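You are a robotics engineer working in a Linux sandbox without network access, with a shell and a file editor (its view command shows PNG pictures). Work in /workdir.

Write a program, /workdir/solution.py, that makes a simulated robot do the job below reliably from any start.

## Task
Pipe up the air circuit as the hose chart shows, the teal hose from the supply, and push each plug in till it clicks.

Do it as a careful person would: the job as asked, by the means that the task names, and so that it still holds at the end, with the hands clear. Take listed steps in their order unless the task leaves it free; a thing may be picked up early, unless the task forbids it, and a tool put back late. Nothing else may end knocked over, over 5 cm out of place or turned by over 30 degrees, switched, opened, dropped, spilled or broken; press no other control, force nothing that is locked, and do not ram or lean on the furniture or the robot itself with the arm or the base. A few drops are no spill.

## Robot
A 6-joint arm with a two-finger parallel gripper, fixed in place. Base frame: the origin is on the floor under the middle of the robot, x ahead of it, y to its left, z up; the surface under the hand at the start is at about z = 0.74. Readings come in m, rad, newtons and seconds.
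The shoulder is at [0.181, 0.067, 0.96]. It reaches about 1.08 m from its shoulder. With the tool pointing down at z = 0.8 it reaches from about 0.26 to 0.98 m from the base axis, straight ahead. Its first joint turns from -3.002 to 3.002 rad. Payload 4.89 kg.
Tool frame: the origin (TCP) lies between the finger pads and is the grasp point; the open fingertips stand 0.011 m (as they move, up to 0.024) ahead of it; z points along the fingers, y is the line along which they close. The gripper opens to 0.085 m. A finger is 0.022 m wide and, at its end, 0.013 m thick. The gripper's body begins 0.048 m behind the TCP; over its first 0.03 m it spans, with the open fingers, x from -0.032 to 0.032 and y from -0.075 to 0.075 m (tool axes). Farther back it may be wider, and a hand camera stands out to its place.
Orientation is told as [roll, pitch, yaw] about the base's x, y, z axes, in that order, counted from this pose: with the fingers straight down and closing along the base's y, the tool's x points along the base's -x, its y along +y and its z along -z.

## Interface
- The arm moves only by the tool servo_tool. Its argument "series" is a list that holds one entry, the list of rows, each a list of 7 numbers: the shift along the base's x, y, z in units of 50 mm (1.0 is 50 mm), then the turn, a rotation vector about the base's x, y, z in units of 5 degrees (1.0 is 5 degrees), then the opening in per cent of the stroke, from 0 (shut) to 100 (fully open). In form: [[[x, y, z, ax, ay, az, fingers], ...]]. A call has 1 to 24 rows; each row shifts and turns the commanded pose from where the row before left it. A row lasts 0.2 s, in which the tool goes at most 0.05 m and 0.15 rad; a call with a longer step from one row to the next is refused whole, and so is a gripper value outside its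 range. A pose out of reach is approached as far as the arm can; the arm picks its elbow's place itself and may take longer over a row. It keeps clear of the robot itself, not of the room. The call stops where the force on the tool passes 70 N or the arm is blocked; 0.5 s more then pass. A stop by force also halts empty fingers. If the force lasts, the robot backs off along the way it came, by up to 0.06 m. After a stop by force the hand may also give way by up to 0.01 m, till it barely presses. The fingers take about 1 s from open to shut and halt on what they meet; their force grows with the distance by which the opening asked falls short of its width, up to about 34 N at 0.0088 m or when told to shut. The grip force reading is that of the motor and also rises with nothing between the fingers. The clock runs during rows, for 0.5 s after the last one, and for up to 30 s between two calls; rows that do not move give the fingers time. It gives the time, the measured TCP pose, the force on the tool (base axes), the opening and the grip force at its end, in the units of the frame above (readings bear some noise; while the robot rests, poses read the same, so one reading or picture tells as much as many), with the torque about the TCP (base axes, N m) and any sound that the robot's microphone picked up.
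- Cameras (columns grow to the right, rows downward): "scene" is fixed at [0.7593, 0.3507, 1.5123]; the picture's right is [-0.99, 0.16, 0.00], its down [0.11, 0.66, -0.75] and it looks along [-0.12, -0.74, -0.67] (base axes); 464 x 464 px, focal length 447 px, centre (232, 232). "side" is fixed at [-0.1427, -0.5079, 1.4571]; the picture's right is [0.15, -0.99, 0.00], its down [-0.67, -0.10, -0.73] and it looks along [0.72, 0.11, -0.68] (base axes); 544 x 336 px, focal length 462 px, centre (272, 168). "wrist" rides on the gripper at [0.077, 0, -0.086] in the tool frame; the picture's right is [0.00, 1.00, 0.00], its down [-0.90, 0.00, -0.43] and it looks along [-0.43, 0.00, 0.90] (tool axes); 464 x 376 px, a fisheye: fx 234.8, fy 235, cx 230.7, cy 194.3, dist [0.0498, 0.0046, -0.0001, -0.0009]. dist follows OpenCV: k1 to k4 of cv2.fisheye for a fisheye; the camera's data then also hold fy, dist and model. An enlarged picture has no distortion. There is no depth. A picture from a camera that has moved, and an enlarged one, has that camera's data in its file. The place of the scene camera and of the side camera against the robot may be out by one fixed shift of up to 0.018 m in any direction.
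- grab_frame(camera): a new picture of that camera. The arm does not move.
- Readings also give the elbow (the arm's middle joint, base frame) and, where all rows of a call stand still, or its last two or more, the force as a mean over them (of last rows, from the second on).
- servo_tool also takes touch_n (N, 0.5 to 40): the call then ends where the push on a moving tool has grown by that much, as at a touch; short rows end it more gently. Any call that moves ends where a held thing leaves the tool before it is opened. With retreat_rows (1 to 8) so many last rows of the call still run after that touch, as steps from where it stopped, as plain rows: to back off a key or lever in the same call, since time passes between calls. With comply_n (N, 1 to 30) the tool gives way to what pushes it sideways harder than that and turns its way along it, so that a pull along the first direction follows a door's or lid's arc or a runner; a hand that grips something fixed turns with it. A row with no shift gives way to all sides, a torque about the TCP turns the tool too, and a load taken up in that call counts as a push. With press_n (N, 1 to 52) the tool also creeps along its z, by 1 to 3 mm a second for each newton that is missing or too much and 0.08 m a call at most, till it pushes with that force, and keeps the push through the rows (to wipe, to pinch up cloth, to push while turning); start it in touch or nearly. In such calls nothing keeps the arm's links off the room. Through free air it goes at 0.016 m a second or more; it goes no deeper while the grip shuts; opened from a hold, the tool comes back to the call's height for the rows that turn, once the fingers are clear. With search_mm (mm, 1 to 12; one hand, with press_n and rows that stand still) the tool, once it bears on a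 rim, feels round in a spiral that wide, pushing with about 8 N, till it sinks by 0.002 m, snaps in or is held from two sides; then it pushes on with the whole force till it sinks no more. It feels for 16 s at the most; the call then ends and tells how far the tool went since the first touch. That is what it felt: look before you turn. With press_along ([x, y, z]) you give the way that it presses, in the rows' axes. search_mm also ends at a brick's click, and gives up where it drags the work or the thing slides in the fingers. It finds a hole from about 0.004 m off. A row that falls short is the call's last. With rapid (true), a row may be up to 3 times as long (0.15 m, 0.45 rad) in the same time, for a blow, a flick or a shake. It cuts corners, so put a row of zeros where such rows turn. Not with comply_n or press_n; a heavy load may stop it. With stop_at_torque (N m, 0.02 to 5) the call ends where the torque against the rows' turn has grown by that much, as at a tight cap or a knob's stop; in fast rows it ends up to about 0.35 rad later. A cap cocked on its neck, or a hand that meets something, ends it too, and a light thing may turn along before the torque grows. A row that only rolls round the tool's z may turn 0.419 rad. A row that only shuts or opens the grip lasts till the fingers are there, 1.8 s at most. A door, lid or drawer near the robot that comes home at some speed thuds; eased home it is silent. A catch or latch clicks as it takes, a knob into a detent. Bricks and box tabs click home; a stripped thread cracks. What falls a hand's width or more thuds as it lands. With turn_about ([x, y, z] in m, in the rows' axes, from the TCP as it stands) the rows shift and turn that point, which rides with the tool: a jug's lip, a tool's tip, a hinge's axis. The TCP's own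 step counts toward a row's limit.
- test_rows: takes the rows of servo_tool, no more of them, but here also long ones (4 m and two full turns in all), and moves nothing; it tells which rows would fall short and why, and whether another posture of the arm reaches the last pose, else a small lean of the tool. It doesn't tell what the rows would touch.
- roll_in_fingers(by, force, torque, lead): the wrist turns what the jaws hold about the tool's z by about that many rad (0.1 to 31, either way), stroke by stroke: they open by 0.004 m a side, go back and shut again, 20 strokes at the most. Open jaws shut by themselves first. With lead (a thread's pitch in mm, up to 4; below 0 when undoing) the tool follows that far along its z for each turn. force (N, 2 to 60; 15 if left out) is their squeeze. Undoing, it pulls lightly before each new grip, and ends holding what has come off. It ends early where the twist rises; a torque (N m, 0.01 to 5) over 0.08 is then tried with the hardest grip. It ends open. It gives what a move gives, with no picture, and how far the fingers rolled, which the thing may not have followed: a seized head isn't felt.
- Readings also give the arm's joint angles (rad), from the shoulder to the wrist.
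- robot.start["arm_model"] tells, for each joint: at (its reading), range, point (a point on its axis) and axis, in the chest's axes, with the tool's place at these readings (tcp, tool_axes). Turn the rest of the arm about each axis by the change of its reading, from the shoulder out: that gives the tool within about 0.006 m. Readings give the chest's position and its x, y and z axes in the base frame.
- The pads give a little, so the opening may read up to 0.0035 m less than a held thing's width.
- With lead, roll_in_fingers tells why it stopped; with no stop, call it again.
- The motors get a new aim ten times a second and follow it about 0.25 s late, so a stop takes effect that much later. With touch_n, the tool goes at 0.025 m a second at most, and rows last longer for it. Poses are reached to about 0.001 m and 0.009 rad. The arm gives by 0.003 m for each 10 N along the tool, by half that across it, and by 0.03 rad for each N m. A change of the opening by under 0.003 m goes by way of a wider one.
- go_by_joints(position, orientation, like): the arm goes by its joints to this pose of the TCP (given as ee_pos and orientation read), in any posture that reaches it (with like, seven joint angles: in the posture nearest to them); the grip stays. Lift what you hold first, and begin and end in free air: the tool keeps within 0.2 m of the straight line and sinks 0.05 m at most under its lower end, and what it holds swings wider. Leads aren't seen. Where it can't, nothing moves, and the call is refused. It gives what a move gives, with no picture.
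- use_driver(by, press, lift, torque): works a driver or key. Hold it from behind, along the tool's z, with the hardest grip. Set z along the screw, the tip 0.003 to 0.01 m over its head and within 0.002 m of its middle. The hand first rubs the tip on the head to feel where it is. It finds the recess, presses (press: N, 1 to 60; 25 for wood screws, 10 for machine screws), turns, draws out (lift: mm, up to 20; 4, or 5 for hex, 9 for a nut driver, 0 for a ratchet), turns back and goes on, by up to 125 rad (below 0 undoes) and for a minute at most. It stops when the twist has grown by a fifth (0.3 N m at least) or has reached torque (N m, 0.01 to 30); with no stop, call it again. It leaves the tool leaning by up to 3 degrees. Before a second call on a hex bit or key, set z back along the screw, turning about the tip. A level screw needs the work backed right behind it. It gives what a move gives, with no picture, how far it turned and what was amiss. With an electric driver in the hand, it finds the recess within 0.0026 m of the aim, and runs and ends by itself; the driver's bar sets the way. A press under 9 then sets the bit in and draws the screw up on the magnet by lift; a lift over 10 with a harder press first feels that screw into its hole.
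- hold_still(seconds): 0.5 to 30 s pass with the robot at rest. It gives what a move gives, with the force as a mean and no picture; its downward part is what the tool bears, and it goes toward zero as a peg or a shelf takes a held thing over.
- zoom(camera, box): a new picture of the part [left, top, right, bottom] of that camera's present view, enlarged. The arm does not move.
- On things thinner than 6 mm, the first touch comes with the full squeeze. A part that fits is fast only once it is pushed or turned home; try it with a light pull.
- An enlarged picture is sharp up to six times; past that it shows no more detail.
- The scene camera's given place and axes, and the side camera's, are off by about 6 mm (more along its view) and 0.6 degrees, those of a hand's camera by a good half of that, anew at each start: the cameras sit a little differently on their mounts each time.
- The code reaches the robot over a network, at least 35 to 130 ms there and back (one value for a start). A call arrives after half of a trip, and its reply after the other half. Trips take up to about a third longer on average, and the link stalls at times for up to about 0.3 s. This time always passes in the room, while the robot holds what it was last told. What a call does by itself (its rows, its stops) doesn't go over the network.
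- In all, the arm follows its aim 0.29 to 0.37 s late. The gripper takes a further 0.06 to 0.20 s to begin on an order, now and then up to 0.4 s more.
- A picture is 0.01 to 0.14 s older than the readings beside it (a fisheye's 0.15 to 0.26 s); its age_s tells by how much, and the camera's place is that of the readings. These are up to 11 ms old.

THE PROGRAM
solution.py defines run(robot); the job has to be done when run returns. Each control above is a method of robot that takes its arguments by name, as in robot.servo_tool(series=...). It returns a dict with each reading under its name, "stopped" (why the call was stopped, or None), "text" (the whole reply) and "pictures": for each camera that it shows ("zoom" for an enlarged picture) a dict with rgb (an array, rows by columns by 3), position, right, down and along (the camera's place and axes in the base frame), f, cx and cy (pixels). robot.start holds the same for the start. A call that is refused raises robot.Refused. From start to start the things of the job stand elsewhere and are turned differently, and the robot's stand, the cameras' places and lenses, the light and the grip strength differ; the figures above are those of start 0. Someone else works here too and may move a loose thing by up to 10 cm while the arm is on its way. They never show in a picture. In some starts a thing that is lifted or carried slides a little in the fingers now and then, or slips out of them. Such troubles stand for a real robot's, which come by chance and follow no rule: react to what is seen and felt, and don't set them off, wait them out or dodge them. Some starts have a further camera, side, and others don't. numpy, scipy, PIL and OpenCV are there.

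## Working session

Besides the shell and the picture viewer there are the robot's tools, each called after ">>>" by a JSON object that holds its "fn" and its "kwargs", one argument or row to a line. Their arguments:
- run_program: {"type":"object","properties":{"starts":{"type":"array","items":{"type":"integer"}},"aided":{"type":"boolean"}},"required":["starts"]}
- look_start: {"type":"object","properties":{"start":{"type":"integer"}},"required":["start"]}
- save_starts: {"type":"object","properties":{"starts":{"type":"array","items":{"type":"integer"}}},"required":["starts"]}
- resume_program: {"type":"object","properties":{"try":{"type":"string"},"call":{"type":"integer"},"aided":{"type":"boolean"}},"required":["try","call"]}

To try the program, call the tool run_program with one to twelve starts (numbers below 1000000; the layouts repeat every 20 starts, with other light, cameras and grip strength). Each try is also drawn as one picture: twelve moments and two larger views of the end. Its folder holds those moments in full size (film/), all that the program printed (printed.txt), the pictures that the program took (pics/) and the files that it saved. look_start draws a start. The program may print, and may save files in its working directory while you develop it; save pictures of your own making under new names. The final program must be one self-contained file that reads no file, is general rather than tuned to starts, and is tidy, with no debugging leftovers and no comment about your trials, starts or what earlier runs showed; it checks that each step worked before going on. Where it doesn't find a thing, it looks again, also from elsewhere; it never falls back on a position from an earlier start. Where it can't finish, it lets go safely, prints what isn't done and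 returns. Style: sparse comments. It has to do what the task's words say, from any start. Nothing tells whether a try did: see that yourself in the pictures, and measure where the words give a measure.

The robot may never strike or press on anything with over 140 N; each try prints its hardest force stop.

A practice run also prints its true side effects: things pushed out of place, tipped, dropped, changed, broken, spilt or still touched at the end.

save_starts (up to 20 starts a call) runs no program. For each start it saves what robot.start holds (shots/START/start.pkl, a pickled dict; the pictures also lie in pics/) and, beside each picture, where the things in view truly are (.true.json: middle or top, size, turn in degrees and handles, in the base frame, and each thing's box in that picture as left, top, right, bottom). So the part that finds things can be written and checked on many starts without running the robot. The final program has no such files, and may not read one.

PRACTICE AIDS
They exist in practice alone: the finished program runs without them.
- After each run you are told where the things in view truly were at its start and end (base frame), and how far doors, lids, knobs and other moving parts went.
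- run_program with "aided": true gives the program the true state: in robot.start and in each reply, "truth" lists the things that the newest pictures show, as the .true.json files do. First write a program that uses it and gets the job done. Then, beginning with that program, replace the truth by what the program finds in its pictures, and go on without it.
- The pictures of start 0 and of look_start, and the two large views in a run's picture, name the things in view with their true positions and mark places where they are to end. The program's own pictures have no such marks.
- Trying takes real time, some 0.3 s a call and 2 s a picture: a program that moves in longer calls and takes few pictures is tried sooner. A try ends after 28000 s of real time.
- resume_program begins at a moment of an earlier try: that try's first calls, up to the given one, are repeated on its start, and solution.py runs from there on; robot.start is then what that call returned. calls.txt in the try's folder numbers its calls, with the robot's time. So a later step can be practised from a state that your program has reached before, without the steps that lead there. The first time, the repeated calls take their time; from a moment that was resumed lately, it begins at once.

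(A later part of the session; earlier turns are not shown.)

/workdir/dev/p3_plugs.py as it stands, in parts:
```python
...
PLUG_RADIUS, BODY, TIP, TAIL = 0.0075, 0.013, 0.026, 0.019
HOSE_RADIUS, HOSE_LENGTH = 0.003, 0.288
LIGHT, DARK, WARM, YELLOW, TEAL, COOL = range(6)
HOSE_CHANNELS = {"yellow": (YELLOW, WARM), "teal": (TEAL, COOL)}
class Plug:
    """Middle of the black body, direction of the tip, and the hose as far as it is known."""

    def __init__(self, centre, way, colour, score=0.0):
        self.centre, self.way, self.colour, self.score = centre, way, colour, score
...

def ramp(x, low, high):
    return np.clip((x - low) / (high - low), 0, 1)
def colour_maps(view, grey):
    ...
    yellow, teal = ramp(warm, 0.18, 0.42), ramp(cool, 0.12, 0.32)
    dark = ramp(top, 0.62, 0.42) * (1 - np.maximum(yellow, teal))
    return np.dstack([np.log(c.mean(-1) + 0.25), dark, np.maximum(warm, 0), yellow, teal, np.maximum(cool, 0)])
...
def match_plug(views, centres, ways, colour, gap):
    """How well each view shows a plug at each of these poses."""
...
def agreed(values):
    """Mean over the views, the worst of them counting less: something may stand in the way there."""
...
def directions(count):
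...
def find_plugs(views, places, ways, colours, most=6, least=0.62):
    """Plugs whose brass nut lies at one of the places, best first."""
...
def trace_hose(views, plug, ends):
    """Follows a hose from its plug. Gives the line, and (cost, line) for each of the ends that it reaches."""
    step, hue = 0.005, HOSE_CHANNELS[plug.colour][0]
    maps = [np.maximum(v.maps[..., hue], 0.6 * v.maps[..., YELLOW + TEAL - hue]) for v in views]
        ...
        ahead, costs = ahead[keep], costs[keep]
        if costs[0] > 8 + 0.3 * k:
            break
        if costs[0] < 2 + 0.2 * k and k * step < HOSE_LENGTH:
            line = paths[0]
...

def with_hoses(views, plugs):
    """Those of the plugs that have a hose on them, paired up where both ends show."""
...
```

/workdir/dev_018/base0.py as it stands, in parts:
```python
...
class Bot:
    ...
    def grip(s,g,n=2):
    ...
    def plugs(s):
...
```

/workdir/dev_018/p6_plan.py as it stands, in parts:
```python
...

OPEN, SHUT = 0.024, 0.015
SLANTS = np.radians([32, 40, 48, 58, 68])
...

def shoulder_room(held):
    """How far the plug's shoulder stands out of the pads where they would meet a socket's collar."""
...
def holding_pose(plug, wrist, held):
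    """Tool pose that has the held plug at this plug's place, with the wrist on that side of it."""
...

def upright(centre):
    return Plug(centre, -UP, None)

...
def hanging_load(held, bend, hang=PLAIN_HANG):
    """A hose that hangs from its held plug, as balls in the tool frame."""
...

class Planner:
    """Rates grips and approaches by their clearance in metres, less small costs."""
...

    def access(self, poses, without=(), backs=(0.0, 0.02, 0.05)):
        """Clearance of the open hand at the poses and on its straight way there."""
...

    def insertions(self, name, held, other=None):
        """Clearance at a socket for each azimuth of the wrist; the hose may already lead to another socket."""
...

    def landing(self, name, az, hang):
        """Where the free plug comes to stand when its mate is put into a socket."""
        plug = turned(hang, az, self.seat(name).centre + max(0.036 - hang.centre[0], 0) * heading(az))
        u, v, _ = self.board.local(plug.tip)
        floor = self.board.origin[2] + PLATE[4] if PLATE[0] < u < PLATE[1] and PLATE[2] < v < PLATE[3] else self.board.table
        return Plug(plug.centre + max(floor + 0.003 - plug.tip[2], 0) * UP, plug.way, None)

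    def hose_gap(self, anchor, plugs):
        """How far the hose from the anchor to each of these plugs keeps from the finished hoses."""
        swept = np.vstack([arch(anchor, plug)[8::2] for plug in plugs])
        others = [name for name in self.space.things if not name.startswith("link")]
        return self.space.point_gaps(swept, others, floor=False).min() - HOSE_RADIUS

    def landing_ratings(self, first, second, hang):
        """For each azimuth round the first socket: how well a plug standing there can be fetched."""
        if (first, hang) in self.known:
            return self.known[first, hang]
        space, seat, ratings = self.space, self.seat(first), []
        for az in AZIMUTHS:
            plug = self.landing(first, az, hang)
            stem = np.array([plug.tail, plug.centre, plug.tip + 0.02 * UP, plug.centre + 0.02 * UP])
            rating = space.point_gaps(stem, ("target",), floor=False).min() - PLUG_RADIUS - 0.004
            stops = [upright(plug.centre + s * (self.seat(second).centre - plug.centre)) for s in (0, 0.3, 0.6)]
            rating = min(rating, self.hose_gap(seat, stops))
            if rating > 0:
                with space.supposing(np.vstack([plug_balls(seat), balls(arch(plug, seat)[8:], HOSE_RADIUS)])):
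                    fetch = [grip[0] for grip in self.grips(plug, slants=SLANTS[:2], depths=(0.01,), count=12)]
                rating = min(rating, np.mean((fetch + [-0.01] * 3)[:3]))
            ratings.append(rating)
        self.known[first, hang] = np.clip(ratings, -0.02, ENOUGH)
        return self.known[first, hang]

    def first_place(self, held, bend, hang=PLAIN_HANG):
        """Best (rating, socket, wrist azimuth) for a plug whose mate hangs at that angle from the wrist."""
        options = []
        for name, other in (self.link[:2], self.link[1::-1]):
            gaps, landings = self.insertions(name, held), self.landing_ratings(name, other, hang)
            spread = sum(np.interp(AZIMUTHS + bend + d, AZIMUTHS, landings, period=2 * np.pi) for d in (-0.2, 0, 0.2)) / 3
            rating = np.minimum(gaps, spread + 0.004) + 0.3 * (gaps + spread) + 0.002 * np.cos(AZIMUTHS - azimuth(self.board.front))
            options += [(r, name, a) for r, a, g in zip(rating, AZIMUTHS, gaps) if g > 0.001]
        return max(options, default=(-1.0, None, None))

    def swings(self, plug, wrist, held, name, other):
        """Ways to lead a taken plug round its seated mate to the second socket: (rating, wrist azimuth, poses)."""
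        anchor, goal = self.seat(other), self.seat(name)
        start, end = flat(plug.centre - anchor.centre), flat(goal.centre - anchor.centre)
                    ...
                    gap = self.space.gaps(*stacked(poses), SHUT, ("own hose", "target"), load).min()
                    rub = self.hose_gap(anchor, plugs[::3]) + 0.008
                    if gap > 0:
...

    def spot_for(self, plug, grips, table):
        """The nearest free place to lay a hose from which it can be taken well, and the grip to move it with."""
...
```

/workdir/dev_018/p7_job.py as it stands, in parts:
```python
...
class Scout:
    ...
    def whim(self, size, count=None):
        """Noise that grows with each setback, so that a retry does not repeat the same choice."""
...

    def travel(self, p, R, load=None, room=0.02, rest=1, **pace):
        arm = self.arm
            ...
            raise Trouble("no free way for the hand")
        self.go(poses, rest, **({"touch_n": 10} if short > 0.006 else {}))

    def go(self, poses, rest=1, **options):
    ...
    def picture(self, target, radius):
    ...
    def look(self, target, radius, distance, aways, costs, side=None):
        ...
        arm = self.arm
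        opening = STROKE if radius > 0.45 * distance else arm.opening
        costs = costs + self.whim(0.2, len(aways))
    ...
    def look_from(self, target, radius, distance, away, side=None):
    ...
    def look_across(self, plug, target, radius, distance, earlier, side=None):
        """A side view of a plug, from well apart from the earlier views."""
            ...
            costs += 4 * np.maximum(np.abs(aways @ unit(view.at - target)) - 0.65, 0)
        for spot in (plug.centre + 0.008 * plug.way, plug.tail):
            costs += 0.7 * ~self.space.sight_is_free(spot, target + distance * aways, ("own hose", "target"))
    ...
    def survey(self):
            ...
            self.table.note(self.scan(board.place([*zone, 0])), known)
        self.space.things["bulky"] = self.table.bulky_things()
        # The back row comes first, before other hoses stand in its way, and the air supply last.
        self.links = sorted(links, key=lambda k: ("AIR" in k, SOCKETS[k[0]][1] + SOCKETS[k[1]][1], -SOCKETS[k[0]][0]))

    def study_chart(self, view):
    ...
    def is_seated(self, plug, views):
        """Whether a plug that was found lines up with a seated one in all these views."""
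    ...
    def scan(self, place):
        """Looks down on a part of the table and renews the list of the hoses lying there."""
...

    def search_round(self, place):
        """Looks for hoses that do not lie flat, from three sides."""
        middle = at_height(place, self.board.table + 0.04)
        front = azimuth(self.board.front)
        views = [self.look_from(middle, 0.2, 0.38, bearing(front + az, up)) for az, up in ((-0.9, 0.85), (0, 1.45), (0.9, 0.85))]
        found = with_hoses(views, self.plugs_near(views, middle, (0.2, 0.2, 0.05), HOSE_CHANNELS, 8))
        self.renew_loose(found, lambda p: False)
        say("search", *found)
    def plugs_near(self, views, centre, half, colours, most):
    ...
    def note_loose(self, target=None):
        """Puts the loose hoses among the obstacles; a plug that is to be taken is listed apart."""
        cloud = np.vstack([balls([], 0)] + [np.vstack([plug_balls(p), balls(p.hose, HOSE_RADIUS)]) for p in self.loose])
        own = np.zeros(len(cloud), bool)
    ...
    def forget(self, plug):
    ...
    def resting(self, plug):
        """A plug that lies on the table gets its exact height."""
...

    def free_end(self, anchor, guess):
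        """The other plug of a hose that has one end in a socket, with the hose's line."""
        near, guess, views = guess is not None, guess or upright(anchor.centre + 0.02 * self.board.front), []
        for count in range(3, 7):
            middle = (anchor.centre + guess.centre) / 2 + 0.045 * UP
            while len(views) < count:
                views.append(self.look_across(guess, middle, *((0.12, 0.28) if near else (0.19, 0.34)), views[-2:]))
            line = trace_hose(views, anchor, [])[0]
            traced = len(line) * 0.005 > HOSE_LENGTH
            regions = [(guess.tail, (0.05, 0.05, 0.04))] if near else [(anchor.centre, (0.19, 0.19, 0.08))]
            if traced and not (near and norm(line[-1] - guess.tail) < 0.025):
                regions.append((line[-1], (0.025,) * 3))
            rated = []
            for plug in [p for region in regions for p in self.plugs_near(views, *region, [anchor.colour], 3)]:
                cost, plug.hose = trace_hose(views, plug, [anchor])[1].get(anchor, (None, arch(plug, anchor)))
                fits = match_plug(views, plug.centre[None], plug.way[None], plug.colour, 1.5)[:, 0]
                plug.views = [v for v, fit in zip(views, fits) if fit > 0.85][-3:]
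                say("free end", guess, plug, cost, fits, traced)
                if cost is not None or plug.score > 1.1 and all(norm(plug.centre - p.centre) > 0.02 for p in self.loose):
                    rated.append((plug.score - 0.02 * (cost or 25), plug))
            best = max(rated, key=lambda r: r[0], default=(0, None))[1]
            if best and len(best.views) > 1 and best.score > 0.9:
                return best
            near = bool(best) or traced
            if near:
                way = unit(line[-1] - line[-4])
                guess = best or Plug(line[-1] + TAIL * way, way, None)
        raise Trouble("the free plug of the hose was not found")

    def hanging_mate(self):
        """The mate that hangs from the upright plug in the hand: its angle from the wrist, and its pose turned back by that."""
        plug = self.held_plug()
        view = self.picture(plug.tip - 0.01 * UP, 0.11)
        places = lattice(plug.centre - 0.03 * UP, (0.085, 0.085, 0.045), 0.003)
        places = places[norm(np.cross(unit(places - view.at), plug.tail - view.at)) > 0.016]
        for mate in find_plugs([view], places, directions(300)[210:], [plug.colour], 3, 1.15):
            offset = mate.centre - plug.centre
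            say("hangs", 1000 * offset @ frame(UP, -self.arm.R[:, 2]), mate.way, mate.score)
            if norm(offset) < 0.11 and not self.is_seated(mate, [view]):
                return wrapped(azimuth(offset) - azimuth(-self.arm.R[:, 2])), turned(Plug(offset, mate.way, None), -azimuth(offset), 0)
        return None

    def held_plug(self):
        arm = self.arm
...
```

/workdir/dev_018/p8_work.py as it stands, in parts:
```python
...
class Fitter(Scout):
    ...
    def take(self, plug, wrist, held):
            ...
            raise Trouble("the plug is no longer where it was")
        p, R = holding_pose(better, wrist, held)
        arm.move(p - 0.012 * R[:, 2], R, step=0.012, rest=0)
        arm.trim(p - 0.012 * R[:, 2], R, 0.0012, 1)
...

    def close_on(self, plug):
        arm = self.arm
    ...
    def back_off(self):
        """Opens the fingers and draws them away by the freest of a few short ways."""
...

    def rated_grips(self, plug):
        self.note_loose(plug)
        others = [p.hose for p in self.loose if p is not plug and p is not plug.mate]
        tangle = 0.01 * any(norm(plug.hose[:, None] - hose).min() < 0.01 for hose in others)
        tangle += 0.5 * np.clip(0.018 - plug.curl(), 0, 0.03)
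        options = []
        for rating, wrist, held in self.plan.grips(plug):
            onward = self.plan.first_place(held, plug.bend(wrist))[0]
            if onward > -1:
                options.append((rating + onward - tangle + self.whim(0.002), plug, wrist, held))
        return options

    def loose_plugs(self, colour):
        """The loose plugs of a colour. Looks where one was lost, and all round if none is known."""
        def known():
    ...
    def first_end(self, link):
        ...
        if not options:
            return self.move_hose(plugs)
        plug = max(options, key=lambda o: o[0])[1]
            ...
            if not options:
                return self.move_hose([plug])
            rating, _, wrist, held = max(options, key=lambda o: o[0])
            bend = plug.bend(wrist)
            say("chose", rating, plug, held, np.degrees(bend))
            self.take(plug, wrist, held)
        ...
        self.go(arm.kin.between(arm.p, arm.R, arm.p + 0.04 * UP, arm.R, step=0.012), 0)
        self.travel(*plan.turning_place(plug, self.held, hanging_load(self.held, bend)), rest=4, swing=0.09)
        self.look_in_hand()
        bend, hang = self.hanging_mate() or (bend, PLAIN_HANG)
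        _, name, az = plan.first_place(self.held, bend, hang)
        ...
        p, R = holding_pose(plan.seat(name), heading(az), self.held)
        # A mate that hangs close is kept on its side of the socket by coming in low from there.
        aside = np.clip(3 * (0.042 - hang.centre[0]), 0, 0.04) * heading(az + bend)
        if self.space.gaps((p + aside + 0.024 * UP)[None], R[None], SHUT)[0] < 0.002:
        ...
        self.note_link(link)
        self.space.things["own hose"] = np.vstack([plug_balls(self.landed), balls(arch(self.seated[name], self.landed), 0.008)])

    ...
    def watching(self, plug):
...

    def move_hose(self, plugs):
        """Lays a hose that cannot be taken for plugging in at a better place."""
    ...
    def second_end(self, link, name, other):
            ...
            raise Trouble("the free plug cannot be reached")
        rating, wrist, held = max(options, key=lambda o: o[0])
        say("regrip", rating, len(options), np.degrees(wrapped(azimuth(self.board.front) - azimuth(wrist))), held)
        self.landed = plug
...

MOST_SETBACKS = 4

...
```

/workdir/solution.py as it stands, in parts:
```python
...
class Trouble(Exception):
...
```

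```bash
cd /workdir && python3 - <<'E'
def sub(path, pairs):
    s=open(path).read()
    for a,b in pairs:
        assert s.count(a)==1,(path,a,s.count(a))
        s=s.replace(a,b)
    open(path,'w').write(s)
def between(path,a,b,new):
    s=open(path).read(); i=s.index(a); j=s.index(b,i) if b else len(s)
    open(path,'w').write(s[:i]+new+s[j:])

between('dev/p3_plugs.py','    def __init__(self, centre, way, colour, score=0.0):','def ramp(','''    def __init__(self, centre, way, colour=None, score=0.0, hose=None):
        self.centre, self.way, self.colour, self.score = centre, way, colour, score
        self.tip, self.tail = centre + TIP * way, centre - TAIL * way
        self.hose = self.tail - np.outer(np.arange(0, 0.03, HOSE_STEP), way) if hose is None else hose
        self.mate, self.views = None, []

    def side(self):
        """The direction across the plug that its hose curls to."""
        return frame(self.way, self.hose[len(self.hose) * 3 // 4] - self.tail + 1e-6)[:, 0]

    def bend(self, wrist):
        """Angle from the wrist to that side, anticlockwise once the plug points down."""
        return np.arctan2(np.cross(self.side(), wrist) @ self.way, self.side() @ frame(self.way, wrist)[:, 0])

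    def turned(self, angle, origin=0):
        R = turn(UP * angle)
        return Plug(origin + R @ self.centre, R @ self.way, self.colour, hose=origin + self.hose @ R.T)

    def drawn_to(self, centre, way=None):
        """The plug at another place, its hose following less and less toward the other end."""
        plug = Plug(centre, self.way if way is None else way, self.colour)
        plug.hose = self.hose + np.outer(np.linspace(1, 0, len(self.hose)), plug.tail - self.tail)
        return plug


''')
sub('dev/p3_plugs.py',[
('HOSE_RADIUS, HOSE_LENGTH = 0.003, 0.288','HOSE_RADIUS, HOSE_LENGTH, HOSE_STEP = 0.003, 0.288, 0.005'),
('''    dark = ramp(top, 0.62''','''    yellow = np.maximum(yellow, cv2.dilate(yellow, np.ones((5, 5))) * ramp(top, 1.15, 1.4) * ramp(warm, 0.0, 0.08))
    dark = ramp(top, 0.62'''),
('    step, hue = 0.005, HOSE_CHANNELS','    step, hue = HOSE_STEP, HOSE_CHANNELS'),
('''        if costs[0] > 8 + 0.3 * k:
            break
        if costs[0] < 2 + 0.2 * k and k * step < HOSE_LENGTH:''','''        if costs[0] > 8 + 0.4 * k:
            break
        if costs[0] < 2 + (0.2 if len(views) == 1 else 0.33) * k and k * step < HOSE_LENGTH:'''),
('''def with_hoses(''','''def clearly_seen(views, line, colour):
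    """For each point of a line: whether the views leave no doubt that the hose runs there."""
    on = agreed([sample(v.maps, v.project(line), HOSE_CHANNELS[colour][0]) for v in views])
    return ndimage.uniform_filter1d(on, 5) > 0.85


def with_hoses('''),
])

between('dev/p6_plan.py','OPEN, SHUT =','def shoulder_room','''OPEN, SHUT, PINCH = 0.024, 0.015, 0.016
SLANTS = np.radians([32, 40, 48, 58, 68])
CARRY_SLANTS = np.radians([48, 68, 80, 91, 105, 120, 135])
FULL, HIGH, FORWARD = 0.0, -0.009, 0.009
AZIMUTHS = np.radians(np.arange(0, 360, 10))
ENOUGH = 0.012
SPREAD = 0.045


def upright(centre):
    return Plug(centre, -UP)


def hanging(shape):
    """The mate of a plug held upright at the origin. The hose has these angles from the vertical when it bears no weight."""
    count = round(HOSE_LENGTH / HOSE_STEP)
    rest = np.interp(np.minimum(np.arange(count + 4) / (count - 1), 1), np.linspace(0, 1, len(shape)), shape)
    weight, angles = np.r_[np.full(count, 0.0095), 0, 0, 0, 0.475], rest.copy()
    for _ in range(200):
        x = HOSE_STEP * np.r_[0, np.cumsum(np.sin(angles))]
        moment = np.cumsum((weight * x[1:])[::-1])[::-1] - np.cumsum(weight[::-1])[::-1] * x[:-1]
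        angles += 0.1 * (rest + np.cumsum(moment * (np.arange(count + 4) < count)) - angles)
    ahead = np.column_stack([np.sin(angles), 0 * angles, np.cos(angles)])
    line = TAIL * UP + HOSE_STEP * np.cumsum(ahead[:count], 0)
    return Plug(line[-1] + TAIL * ahead[-1], ahead[-1], hose=line[::-1])


PLAIN_HANG = hanging(np.pi * ramp(np.linspace(0, 1, 50), 0.335, 0.665))


def oddness(hang):
    return min(norm(hang.hose - PLAIN_HANG.hose).max() / 0.06, 1)


def hang_of(plug):
    """How a loose hose would hang from this plug, going by the shape that it lies in."""
    if len(plug.hose) * HOSE_STEP < 0.9 * HOSE_LENGTH:
        return PLAIN_HANG
    ahead = np.diff(plug.hose, axis=0)
    hang = hanging(ndimage.gaussian_filter1d(np.unwrap(np.arctan2(ahead @ plug.side(), -ahead @ plug.way)), 1))
    return hang if oddness(hang) > 0.3 else PLAIN_HANG


def leaves_pad(point, way):
    return min((PAD_END - point[2]) / way[2], (PAD_HALF - point[0]) / way[0])


def in_hand(slant, depth, along=FULL):
    """A plug in the tool frame, its axis that deep behind the pads' outer corner and the pads that much nearer its tip.
    In the grips for plugging in, its shoulder stands clear of the pads."""
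    way, wrist = np.array([np.sin(slant), 0, np.cos(slant)]), np.array([np.cos(slant), 0, -np.sin(slant)])
    corner = np.sign(way[2])
    through = np.array([-PAD_HALF * corner, 0, PAD_END]) + depth * wrist
    if slant > SLANTS[-1] + 0.01:
        return Plug(through + (corner * np.clip(depth * abs(np.tan(slant)) / 2, 0, PAD_HALF) - along) * way, way)
    return Plug(through + (leaves_pad(through, way) - 0.0055 - along) * way, way)


''')
between('dev/p6_plan.py','def upright(centre):\n    return Plug(centre, -UP, None)','class Planner','''def hanging_load(held, bend, hang):
    """A hose that hangs from its held plug, as balls in the tool frame."""
    plug, mate = upright(np.zeros(3)), hang.turned(bend)
    p, R = holding_pose(plug, heading(0), held)
    return balls((np.vstack([mate.hose[::4], mate.centre, mate.tip, plug.tip]) - p) @ R, 0.008)


def hose_balls(plug):
    return np.vstack([plug_balls(plug), balls(plug.hose, HOSE_RADIUS)])


''')
between('dev/p6_plan.py','    def access(','    def insertions(','''    def floor_under(self, point):
        u, v, _ = self.board.local(point)
        return self.board.origin[2] + PLATE[4] if PLATE[0] < u < PLATE[1] and PLATE[2] < v < PLATE[3] else self.board.table

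    def access(self, poses, without=(), opening=OPEN):
        """Clearance of the open hand at the poses and on its straight way there."""
        p, R = stacked(poses)
        gaps = self.space.gaps(np.vstack([p - back * R[:, :, 2] for back in (0, 0.02, 0.05)]), np.vstack([R] * 3), opening, without)
        return gaps.reshape(3, -1).min(0)

    def grips(self, plug, slants=SLANTS, depths=(0.0055, 0.007, 0.010), count=24, along=FULL, opening=OPEN):
        """The ways to take a plug, best first, as (rating, wrist side, plug in the hand)."""
        height = plug.centre[2] - self.board.table
        if height < PLUG_RADIUS + 0.001:
            count, depths = 1, (min(height - 0.0004, 0.007),)
        axes = frame(plug.way, UP + 1e-4 * self.board.front)
        wrists = [axes @ heading(a) for a in np.arange(count) * 2 * np.pi / count]
        options = [(w, in_hand(s, d, along), d - 0.012 * abs(s - 0.7) - abs(along)) for w in wrists if w[2] > -0.6 for s in slants for d in depths]
        gaps = self.access([holding_pose(plug, w, held) for w, held, _ in options], ("target",), opening)
        rated = [(min(g, ENOUGH) + 0.5 * (firmness - 0.01), w, held) for g, (w, held, firmness) in zip(gaps, options) if g > 0.001]
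        return sorted(rated, key=lambda grip: -grip[0])

    def pinches(self, line, usable):
        """The ways to pinch a hose, better near the start of its line, as (rating, piece of hose, wrist side, piece in the hand)."""
        options = []
        for k in [k for k in range(3, len(line) - 2, 2) if usable[k]]:
            point, way, slants = line[k - 1:k + 2].mean(0), unit(line[k - 2] - line[k + 2]), CARRY_SLANTS[1:6]
            if point[2] < self.board.table + PLUG_RADIUS + 0.001:
                point, way, slants = at_height(point, self.board.table + HOSE_RADIUS), unit(flat(way)), CARRY_SLANTS[2:4]
            for piece in (Plug(point, way), Plug(point, -way)):
                options += [(rating + 0.006 * abs(held.way[0]) - 0.0004 * k, piece, wrist, held)
                            for rating, wrist, held in self.grips(piece, slants, (0.008,), 8, opening=PINCH)]
        return options

''')
between('dev/p6_plan.py','    def landing(','    def hose_gap(','''    def landing(self, name, az, hang):
        """Where the free plug comes to stand when its mate is put into a socket."""
        plug = hang.turned(az, self.seat(name).centre)
        shift = max(0.034 - hang.centre[0], 0) * heading(az)
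        return plug.drawn_to(plug.centre + shift + max(self.floor_under(plug.tip + shift) + 0.003 - plug.tip[2], 0) * UP)

    def hose_gap(self, lines):
        """How far these lines keep from the finished hoses."""
        others = [name for name in self.space.things if not name.startswith("link")]
        return self.space.point_gaps(np.vstack(lines)[::2], others, floor=False).min() - HOSE_RADIUS

''')
between('dev/p6_plan.py','    def hose_gap(self, anchor, plugs):','    def swings(','''    def landing_ratings(self, first, second, hang):
        """For each azimuth round the first socket: how well a plug standing there can be fetched."""
        if (first, hang) in self.known:
            return self.known[first, hang]
        space, seat, ratings = self.space, self.seat(first), []
        for az in AZIMUTHS:
            plug = self.landing(first, az, hang)
            stem = np.array([plug.tail, plug.centre, plug.tip + 0.02 * UP, plug.centre + 0.02 * UP])
            rating = space.point_gaps(stem, ("target",), floor=False).min() - PLUG_RADIUS - 0.004
            stops = [upright(plug.centre + s * (self.seat(second).centre - plug.centre)) for s in (0.3, 0.6)]
            rating = min(rating, self.hose_gap([plug.hose] + [arch(seat, stop)[8:] for stop in stops]))
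            if rating > 0:
                with space.supposing(np.vstack([plug_balls(seat), balls(plug.hose[8:], HOSE_RADIUS)])):
                    fetch = [grip[0] for along in (FULL, HIGH) for grip in self.grips(plug, SLANTS[:2], (0.01,), 12, along)]
                rating = min(rating, np.mean(sorted(fetch + [-0.01] * 3)[-3:]))
            ratings.append(rating)
        # An oddly bent hose lands less surely, which matters least at the open front of the board.
        unsure = 0.006 * oddness(hang) * (1.2 - (flat(seat.centre - self.board.middle) @ self.board.front > 0) * np.cos(AZIMUTHS - azimuth(self.board.front)))
        self.known[first, hang] = np.clip(ratings, -0.02, ENOUGH) - unsure
        return self.known[first, hang]

    def first_place(self, held, bend, hang):
        """Best (rating, socket, wrist azimuth) for a plug whose mate hangs at that angle from the wrist."""
        options = []
        for name, other in (self.link[:2], self.link[1::-1]):
            gaps, landings = self.insertions(name, held), self.landing_ratings(name, other, hang)
            spread = sum(np.interp(AZIMUTHS + bend + d, AZIMUTHS, landings, period=2 * np.pi) for d in (-0.2, 0, 0.2)) / 3
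            rating = np.minimum(gaps, spread + 0.004) + 0.3 * (gaps + spread) + 0.002 * np.cos(AZIMUTHS - azimuth(self.board.front))
            options += [(r, name, a) for r, a, g in zip(rating, AZIMUTHS, gaps) if g > 0.001]
        return max(options, default=(-1.0, None, None))

''')
sub('dev/p6_plan.py',[('rub = self.hose_gap(anchor, plugs[::3]) + 0.008','rub = self.hose_gap([arch(anchor, plug)[8:] for plug in plugs[::3]]) + 0.008')])
between('dev/p6_plan.py','    def spot_for(',None,'''    def open_places(self, anchor, near):
        """Points on the plate or the table where the free plug of a hose would stand in the open, with their ratings."""
        places = [anchor.centre + reach * heading(az) for reach in (0.07, 0.1) for az in AZIMUTHS]
        places = np.array([at_height(place, self.floor_under(place)) for place in places])
        room = self.space.point_gaps(places + TIP * UP, ("own hose",), floor=False)
        rub = [self.hose_gap([arch(anchor, upright(place + TIP * UP))[8:]]) for place in places]
        return places, np.minimum(room, 0.045) + np.minimum(rub, 0.01) + 0.1 * ((places - anchor.centre) @ self.board.front - norm(places - near))

    def spot_for(self, plug, holds, table):
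        """The nearest free place to lay a hose from which it can be taken well: the hold to use, and the hand's pose there.
        A hold is (rating, the plug or a piece of its hose, wrist side, that thing in the hand)."""
        shape = flat(np.vstack([plug.hose[::3], plug.tip, plug.mate.tip if plug.mate else plug.hose[-1]]) - plug.centre)
        shape = np.vstack([shape, shape + SPREAD * flat(plug.side())])
        places = lattice(at_height(self.board.place((0, -0.05, 0)), self.board.table + PLUG_RADIUS), (0.6, 0.6, 0), 0.025)
        turns = np.radians(np.arange(-180, 180, 20))
        P = places[:, None, None] + np.array([shape @ turn(UP * a).T for a in turns])
        i, j = np.nonzero(table.room_at(P).min(2) > 0.025)
        others = [name for name in self.space.things if name not in ("loose", "chart", "bulky")]
        free = self.space.point_gaps(P[i, j], others, floor=False).min(1, initial=1)
        costs = norm(flat(places[i] - plug.centre)) + 0.08 * np.abs(turns[j]) + 8 * np.maximum(0.045 - free, 0)
        costs += 2 * np.maximum(norm(flat(places[i])) - 0.75, 0)
        for k in np.argsort(costs)[:600]:
            place, R = places[i[k]], turn(UP * turns[j[k]])
            if free[k] > 0.015 and sum(grip[0] > 0.005 for grip in self.grips(Plug(place, R @ unit(flat(plug.way))))) >= 3:
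                for hold in holds:
                    _, part, _, held = hold
                    low = self.board.table + (PLUG_RADIUS if part is plug else HOSE_RADIUS + 0.003)
                    pose = holding_pose(Plug(at_height(place + R @ (part.centre - plug.centre), low), R @ unit(flat(part.way))), UP, held)
                    aside = SPREAD * R @ flat(plug.side())
                    if self.access([pose, (pose[0] + aside, pose[1])]).min() > 0.002:
                        return hold, pose, aside
        raise Trouble("no free place for the hose")
''')

sub('dev/p7_job.py',[
('radius > 0.45 * distance','radius > 0.4 * distance'),
('for spot in (plug.centre + 0.008 * plug.way, plug.tail):','for spot in (plug.centre + 0.008 * plug.way, plug.tail, target):'),
('[np.vstack([plug_balls(p), balls(p.hose, HOSE_RADIUS)]) for p in self.loose]','[hose_balls(p) for p in self.loose]'),
('''        self.space.things["bulky"] = self.table.bulky_things()
''','''        self.space.things["bulky"] = self.table.bulky_things()
        for plug in [p for p in self.loose if not p.mate]:
            self.scan(plug.hose.mean(0))
'''),
('''    def search_round(self, place):
        """Looks for hoses that do not lie flat, from three sides."""
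        middle = at_height(place, self.board.table + 0.04)
        front = azimuth(self.board.front)
        views = [self.look_from(middle, 0.2, 0.38, bearing(front + az, up)) for az, up in ((-0.9, 0.85), (0, 1.45), (0.9, 0.85))]
        found = with_hoses(views, self.plugs_near(views, middle, (0.2, 0.2, 0.05), HOSE_CHANNELS, 8))
''','''    def search_round(self, place, radius=0.2):
        """Looks from three sides, which shows hoses that do not lie flat."""
        middle = at_height(place, self.board.table + 0.03)
        open_side = azimuth(place - self.board.middle + 0.25 * self.board.front)
        views = [self.look_from(middle, radius, 0.1 + 1.4 * radius, bearing(open_side + az, up)) for az, up in ((-1.0, 0.85), (0, 1.45), (1.0, 0.85))]
        found = with_hoses(views, [self.resting(p) for p in self.plugs_near(views, middle, (radius, radius, 0.06), HOSE_CHANNELS, 8)])
'''),
])
between('dev/p7_job.py','    def free_end(','    def held_plug(','''    def free_end(self, anchor, guess):
        """The other plug of a hose that has one end in a socket, if it shows; the hose as seen from the socket; the views."""
        near, views = guess is not None, []
        for count in range(3, 7):
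            extent = np.vstack([guess.hose, guess.tip, anchor.tail]) if near else anchor.tail + 0.16 * directions(20)
            middle = (extent.min(0) + extent.max(0)) / 2
            radius = max(norm(extent - middle).max() + 0.025, 0.12)
            while len(views) < count:
                views.append(self.look_across(guess or anchor, middle, radius, 0.16 + radius, views))
            line = trace_hose(views, anchor, [])[0]
            traced = len(line) * HOSE_STEP > HOSE_LENGTH
            regions = [(guess.tail, (0.05, 0.05, 0.04))] if near else [(anchor.centre, (0.19, 0.19, 0.08))]
            if traced and not (near and norm(line[-1] - guess.tail) < 0.025):
                regions.append((line[-1], (0.025,) * 3))
            rated = []
            for plug in [p for region in regions for p in self.plugs_near(views, *region, [anchor.colour], 3)]:
                own, reached = trace_hose(views, plug, [anchor])
                cost, plug.hose = reached.get(anchor, (30, np.vstack([own[:30], line[30::-1]])))
                fits = match_plug(views, plug.centre[None], plug.way[None], plug.colour, 1.5)[:, 0]
                plug.views = [v for v, fit in zip(views, fits) if fit > 0.85][-3:]
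                say("free end", guess, plug, cost, fits, traced)
                if reached or count > 3 and plug.score > 1.1 and all(norm(plug.centre - p.centre) > 0.02 for p in self.loose):
                    rated.append((plug.score - 0.02 * cost, plug))
            best = max(rated, key=lambda r: r[0], default=(0, None))[1]
            if best and len(best.views) > 1 and best.score > 0.9:
                return best, best.hose[::-1], views
            near = bool(best) or traced
            if near:
                way = unit(line[-1] - line[-4])
                guess = best or Plug(line[-1] + TAIL * way, way, hose=line[::-1])
        return None, line, views

    def hanging_mate(self, bend, hang):
        """Checks the mate that hangs from the upright plug in the hand: its angle from the wrist, and its pose turned back by that."""
        plug, wrist = self.held_plug(), azimuth(-self.arm.R[:, 2])
        expected = hang.turned(wrist + bend, plug.centre)
        view = self.picture(plug.tip - 0.01 * UP, 0.11)
        places = lattice((plug.centre + expected.tail) / 2 - 0.015 * UP, (0.075, 0.075, 0.054), 0.003)
        places = places[norm(np.cross(unit(places - view.at), plug.tail - view.at)) > 0.016]
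        mates = [p for p in find_plugs([view], places, directions(300)[180:], [plug.colour], 4, 1.15) if not self.is_seated(p, [view])]
        mate = max(mates, key=lambda p: p.score - 5 * norm(p.centre - expected.centre), default=expected)
        say("hangs", *[1000 * (p.centre - plug.centre) @ frame(UP, heading(wrist)) for p in (expected, mate)], mate.way, mate.score)
        az = azimuth(mate.centre - plug.centre + 0.02 * heading(wrist + bend))
        back = turn(-UP * az)
        return wrapped(az - wrist), hang.drawn_to(back @ (mate.centre - plug.centre), back @ mate.way)

''')

between('dev/p8_work.py','        p, R = holding_pose(better, wrist, held)\n','    def close_on(','''        self.reach_in(*holding_pose(better, wrist, held))
        self.close_on(better)
        self.taken_at = arm.p, arm.R
        return better

    def pinch(self, piece, wrist, held):
        """Closes the fingers on a piece of hose."""
        arm = self.arm
        p, R = holding_pose(piece, wrist, held)
        arm.opening = PINCH
        self.travel(p - 0.045 * R[:, 2], R, rest=3)
        self.reach_in(p, R)
        self.held = held
        arm.set_opening(0)
        if not 0.002 < arm.width < 0.013:
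            raise Trouble("the fingers missed the hose")

    def reach_in(self, p, R):
        arm = self.arm
        arm.move(p - 0.012 * R[:, 2], R, step=0.012, rest=0)
        arm.trim(p - 0.012 * R[:, 2], R, 0.0012, 1)
        if not arm.move(p, R, step=0.004, rest=0, touch_n=5) and norm(arm.p - p) > 0.002 and norm(arm.force) < 2:
            arm.move(p, R, step=0.002, rest=0, touch_n=5)
        if norm(arm.p - p) > 0.004:
            raise Trouble("the fingers met something on their way in")

''')
between('dev/p8_work.py','    def rated_grips(','    def loose_plugs(','''    def rated_grips(self, plug):
        self.note_loose(plug)
        others = [p.hose for p in self.loose if p is not plug and p is not plug.mate]
        tangle = 0.01 * any(norm(plug.hose[:, None] - hose).min() < 0.01 for hose in others)
        hang, options = hang_of(plug), []
        for rating, wrist, held in self.plan.grips(plug):
            onward = self.plan.first_place(held, plug.bend(wrist), hang)[0]
            if onward > -1:
                options.append((rating + onward - tangle + self.whim(0.002), plug, wrist, held))
        say("rated", plug, 1000 * hang.centre[::2], oddness(hang), max([o[0] for o in options], default=-1.0))
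        return options

''')
sub('dev/p8_work.py',[
('            bend = plug.bend(wrist)\n','            bend, hang = plug.bend(wrist), hang_of(plug)\n'),
('hanging_load(self.held, bend)), rest=4','hanging_load(self.held, bend, hang)), rest=4'),
('self.hanging_mate() or (bend, PLAIN_HANG)','self.hanging_mate(bend, hang)'),
('''        # A mate that hangs close is kept on its side of the socket by coming in low from there.
        aside = np.clip(3 * (0.042 - hang.centre[0]), 0, 0.04) * heading(az + bend)''','''        # A mate that hangs close is kept on its side of the socket by coming in low from there.
        aside = np.clip(3 * (0.042 - hang.centre[0]), 0, 0.04) * heading(az + bend)'''),
('np.vstack([plug_balls(self.landed), balls(arch(self.seated[name], self.landed), 0.008)])','np.vstack([plug_balls(self.landed), balls(self.landed.hose, 0.008)])'),
('return self.move_hose(plugs)','return self.move_hose(min(plugs, key=lambda p: norm(flat(p.centre)) + self.whim(0.05)))'),
('return self.move_hose([plug])','return self.move_hose(plug)'),
('MOST_SETBACKS = 4','MOST_SETBACKS = 6'),
])
between('dev/p8_work.py','    def move_hose(','        rating, wrist, held = max(options, key=lambda o: o[0])\n        say("regrip"','''    def holds_on(self, plug):
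        """The ways to pick a loose hose up at or near this plug, best first."""
        self.note_loose(plug)
        holds = [(r + 0.008, plug, wrist, held) for along in (FULL, FORWARD) for r, wrist, held in self.plan.grips(plug, CARRY_SLANTS[2 * (along > 0):], along=along)]
        self.note_loose()
        holds += self.plan.pinches(plug.hose[:32], clearly_seen(plug.views, plug.hose, plug.colour))
        return sorted(((r + self.whim(0.002), *hold) for r, *hold in holds), key=lambda hold: -hold[0])

    def move_hose(self, plug):
        """Lays a hose that cannot be taken for plugging in at a better place, with its plugs apart."""
        arm, middle = self.arm, plug.hose.mean(0)
        with self.watching(plug):
            self.search_round(middle, 0.14)
            ends = [p for p in self.loose if p.colour == plug.colour and norm(p.hose.mean(0) - middle) < 0.05]
            options = [(holds, end) for end in ends for holds in [self.holds_on(end)] if holds]
            if not options:
                raise Trouble("the hose is out of reach")
            holds, plug = max(options, key=lambda o: o[0][0][0])
            everything = self.loose
            self.forget(plug)
            (rating, part, wrist, held), (p, R), aside = self.plan.spot_for(plug, holds[:8], self.table)
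            self.loose = everything
            self.note_loose(plug if part is plug else None)
            say("stage", rating, plug, part, held, 1000 * self.board.local(p))
            (self.take if part is plug else self.pinch)(part, wrist, held)
        self.forget(plug)
        self.taken_at, high = (arm.p, arm.R), self.board.table + 0.17
        self.go(arm.kin.between(arm.p, arm.R, at_height(arm.p, max(high, arm.p[2] + 0.05)), arm.R, step=0.012), 0, touch_n=8)
        self.travel(at_height(p + aside, high), R, balls(np.outer([-0.06, -0.1], UP) @ arm.R, 0.03), step=0.025, swing=0.09)
        self.lost_at = p
        self.go(arm.kin.between(arm.aim_p, R, p + aside + 0.012 * UP, R, step=0.015) + arm.kin.between(p + aside + 0.012 * UP, R, p + 0.012 * UP, R, step=0.01), 0)
        arm.move(p, R, step=0.005, rest=0, touch_n=3)
        self.taken_at = None
        self.back_off()

    def lead_out(self, anchor, plug, line, views):
        """Pinches the hose of a plug that cannot be taken, and stands that plug in the open. The line runs from the anchor."""
        arm, plan, things = self.arm, self.plan, self.space.things
        tip = plug.tip if plug else at_height(line[-1], plan.floor_under(line[-1]))
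        things["target"], things["own hose"] = balls([], 0), hose_balls(plug) if plug else balls(line, HOSE_RADIUS)
        places, ratings = plan.open_places(anchor, tip)
        options = []
        for rating, piece, wrist, held in plan.pinches(line[:20:-1], clearly_seen(views, line, anchor.colour)[::-1]):
            p, R = holding_pose(piece, wrist, held)
            slack = HOSE_STEP * norm(line - piece.centre).argmin() - 1.3 * norm(piece.centre + places - tip - anchor.tail)
            shifts = places - tip - 0.004 * UP
            fine = (slack > 0.02) & (self.space.gaps(p + shifts, np.array([R] * len(places)), OPEN, ("own hose",)) > 0.004)
            options += [(rating + 0.5 * r + self.whim(0.001), piece, wrist, held, shift) for r, shift in zip(ratings[fine], shifts[fine])]
        if not options:
            raise Trouble("the free end of the hose cannot be reached")
        rating, piece, wrist, held, shift = max(options, key=lambda o: o[0])
        say("lead", rating, piece, held, wrist @ self.board.axes, 1000 * self.board.local(tip + shift))
        self.pinch(piece, wrist, held)
        things["own hose"] = balls([], 0)
        p, R, lift = arm.p, arm.R, max(self.board.origin[2] + 0.005 - tip[2], 0.01) * UP
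        load = balls([(tip - p) @ R, (tip + TIP * UP - p) @ R], PLUG_RADIUS)
        self.travel(p + lift, R, room=0.006, rest=0, touch_n=4)
        self.travel(p + lift + flat(shift), R, load, 0.01, rest=0, touch_n=4)
        arm.move(p + shift, R, step=0.005, rest=0, touch_n=3)
        self.back_off()

    def second_end(self, link, name, other):
        arm, plan, things = self.arm, self.plan, self.space.things
        anchor, guess, self.landed, self.lost_at = self.seated[other], self.landed, None, None
        if guess is None:
            things["own hose"] = balls(anchor.tail + np.outer(np.arange(0, 0.1, 0.02), UP), 0.04)
        plug, line, views = self.free_end(anchor, guess)
        options = []
        if plug and self.setbacks % 4 < 3:
            things["target"] = np.vstack([plug_balls(plug), balls(plug.hose[:3], HOSE_RADIUS)])
            things["own hose"] = balls(plug.hose[3:], HOSE_RADIUS)
            for rating, wrist, held in sorted(plan.grips(plug) + plan.grips(plug, along=HIGH), key=lambda grip: -grip[0]):
                if len(options) < 40:
                    options += [(rating + 0.7 * onward + self.whim(0.002), wrist, held) for onward, _, _ in plan.swings(plug, wrist, held, name, other)]
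        if not options:
            return self.lead_out(anchor, plug, line, views)
''')
sub('dev/p7_job.py',[('def travel(self, p, R, load=None, room=0.02, rest=1, **pace):','def travel(self, p, R, load=None, room=0.02, rest=1, touch_n=None, **pace):'),
('''        self.go(poses, rest, **({"touch_n": 10} if short > 0.006 else {}))''','''        touch_n = touch_n or (10 if short > 0.006 else None)
        self.go(poses, rest, **({"touch_n": touch_n} if touch_n else {}))''')])
E
./build.sh; python3 -c "
import sys; g={'__name__':'s'}; exec(open('solution.py').read(),g); h=g['PLAIN_HANG']; print(h.centre,h.way,h.hose.max(0))"; grep -n 'turned(\|curl\|lift_between' dev/p[1-9]*.py
```

```text
1997 solution.py
[ 0.05050582  0.         -0.05020768] [-0.29804783  0.         -0.95455094] [0.09754267 0.         0.11129155]
dev/p3_plugs.py:21:        """The direction across the plug that its hose curls to."""
dev/p3_plugs.py:28:    def turned(self, angle, origin=0):
dev/p6_plan.py:77:    plug, mate = upright(np.zeros(3)), hang.turned(bend)
dev/p6_plan.py:146:        plug = hang.turned(az, self.seat(name).centre)
dev/p7_job.py:236:        expected = hang.turned(wrist + bend, plug.centre)
```

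```bash
cd /workdir && ls && wc -l dev/p*.py dev/dbg.py && cat build.sh resume.sh tr.sh
```

```text
build.sh
dev
dev_018
mont.py
pics
pv.py
resume.sh
runs
shots
show.sh
solution.py
start0
tmp
tr.sh
   311 dev/p1_core.py
   115 dev/p2_board.py
   269 dev/p3_plugs.py
   173 dev/p4_space.py
    98 dev/p5_chart.py
   257 dev/p6_plan.py
   277 dev/p7_job.py
   401 dev/p8_work.py
     2 dev/probe1.py
    33 dev/probe2.py
    96 dev/dbg.py
  2032 total
#!/bin/bash
cd /workdir; cat dev/p[1-9]_*.py dev/dbg.py > solution.py; python3 -c "import ast;ast.parse(open('solution.py').read())" && wc -l solution.py
#!/bin/bash
# usage: resume.sh run call : builds solution.py so that it goes on from that step's snapshot
cd /workdir; ./build.sh; python3 - "$1" "$2" <<'PY'
import sys,pickle,base64
d=pickle.load(open('runs/%s/log.pkl'%sys.argv[1],'rb'))['snaps']; n=int(sys.argv[2])
s=open('solution.py').read().replace('_RESUME = None','_RESUME = (%d, %r)'%(n,base64.b64encode(d[n]).decode()))
open('solution.py','w').write(s); print(len(s))
PY
#!/bin/bash
# usage: tr.sh run : compact trace
sed -e 's/look_across/LA/; s/first_end/1/; s/second_end/2/; s/push_home/PH/; s/stopped in row \([0-9]*\): the force on the tool changed by as much[^]]*/TOUCH\1/; s/the tool went since the first touch/went/; s/it sank and bears again, or is held from two sides[^]]*/sank/; s/, /,/g' runs/$1/trace.txt
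```

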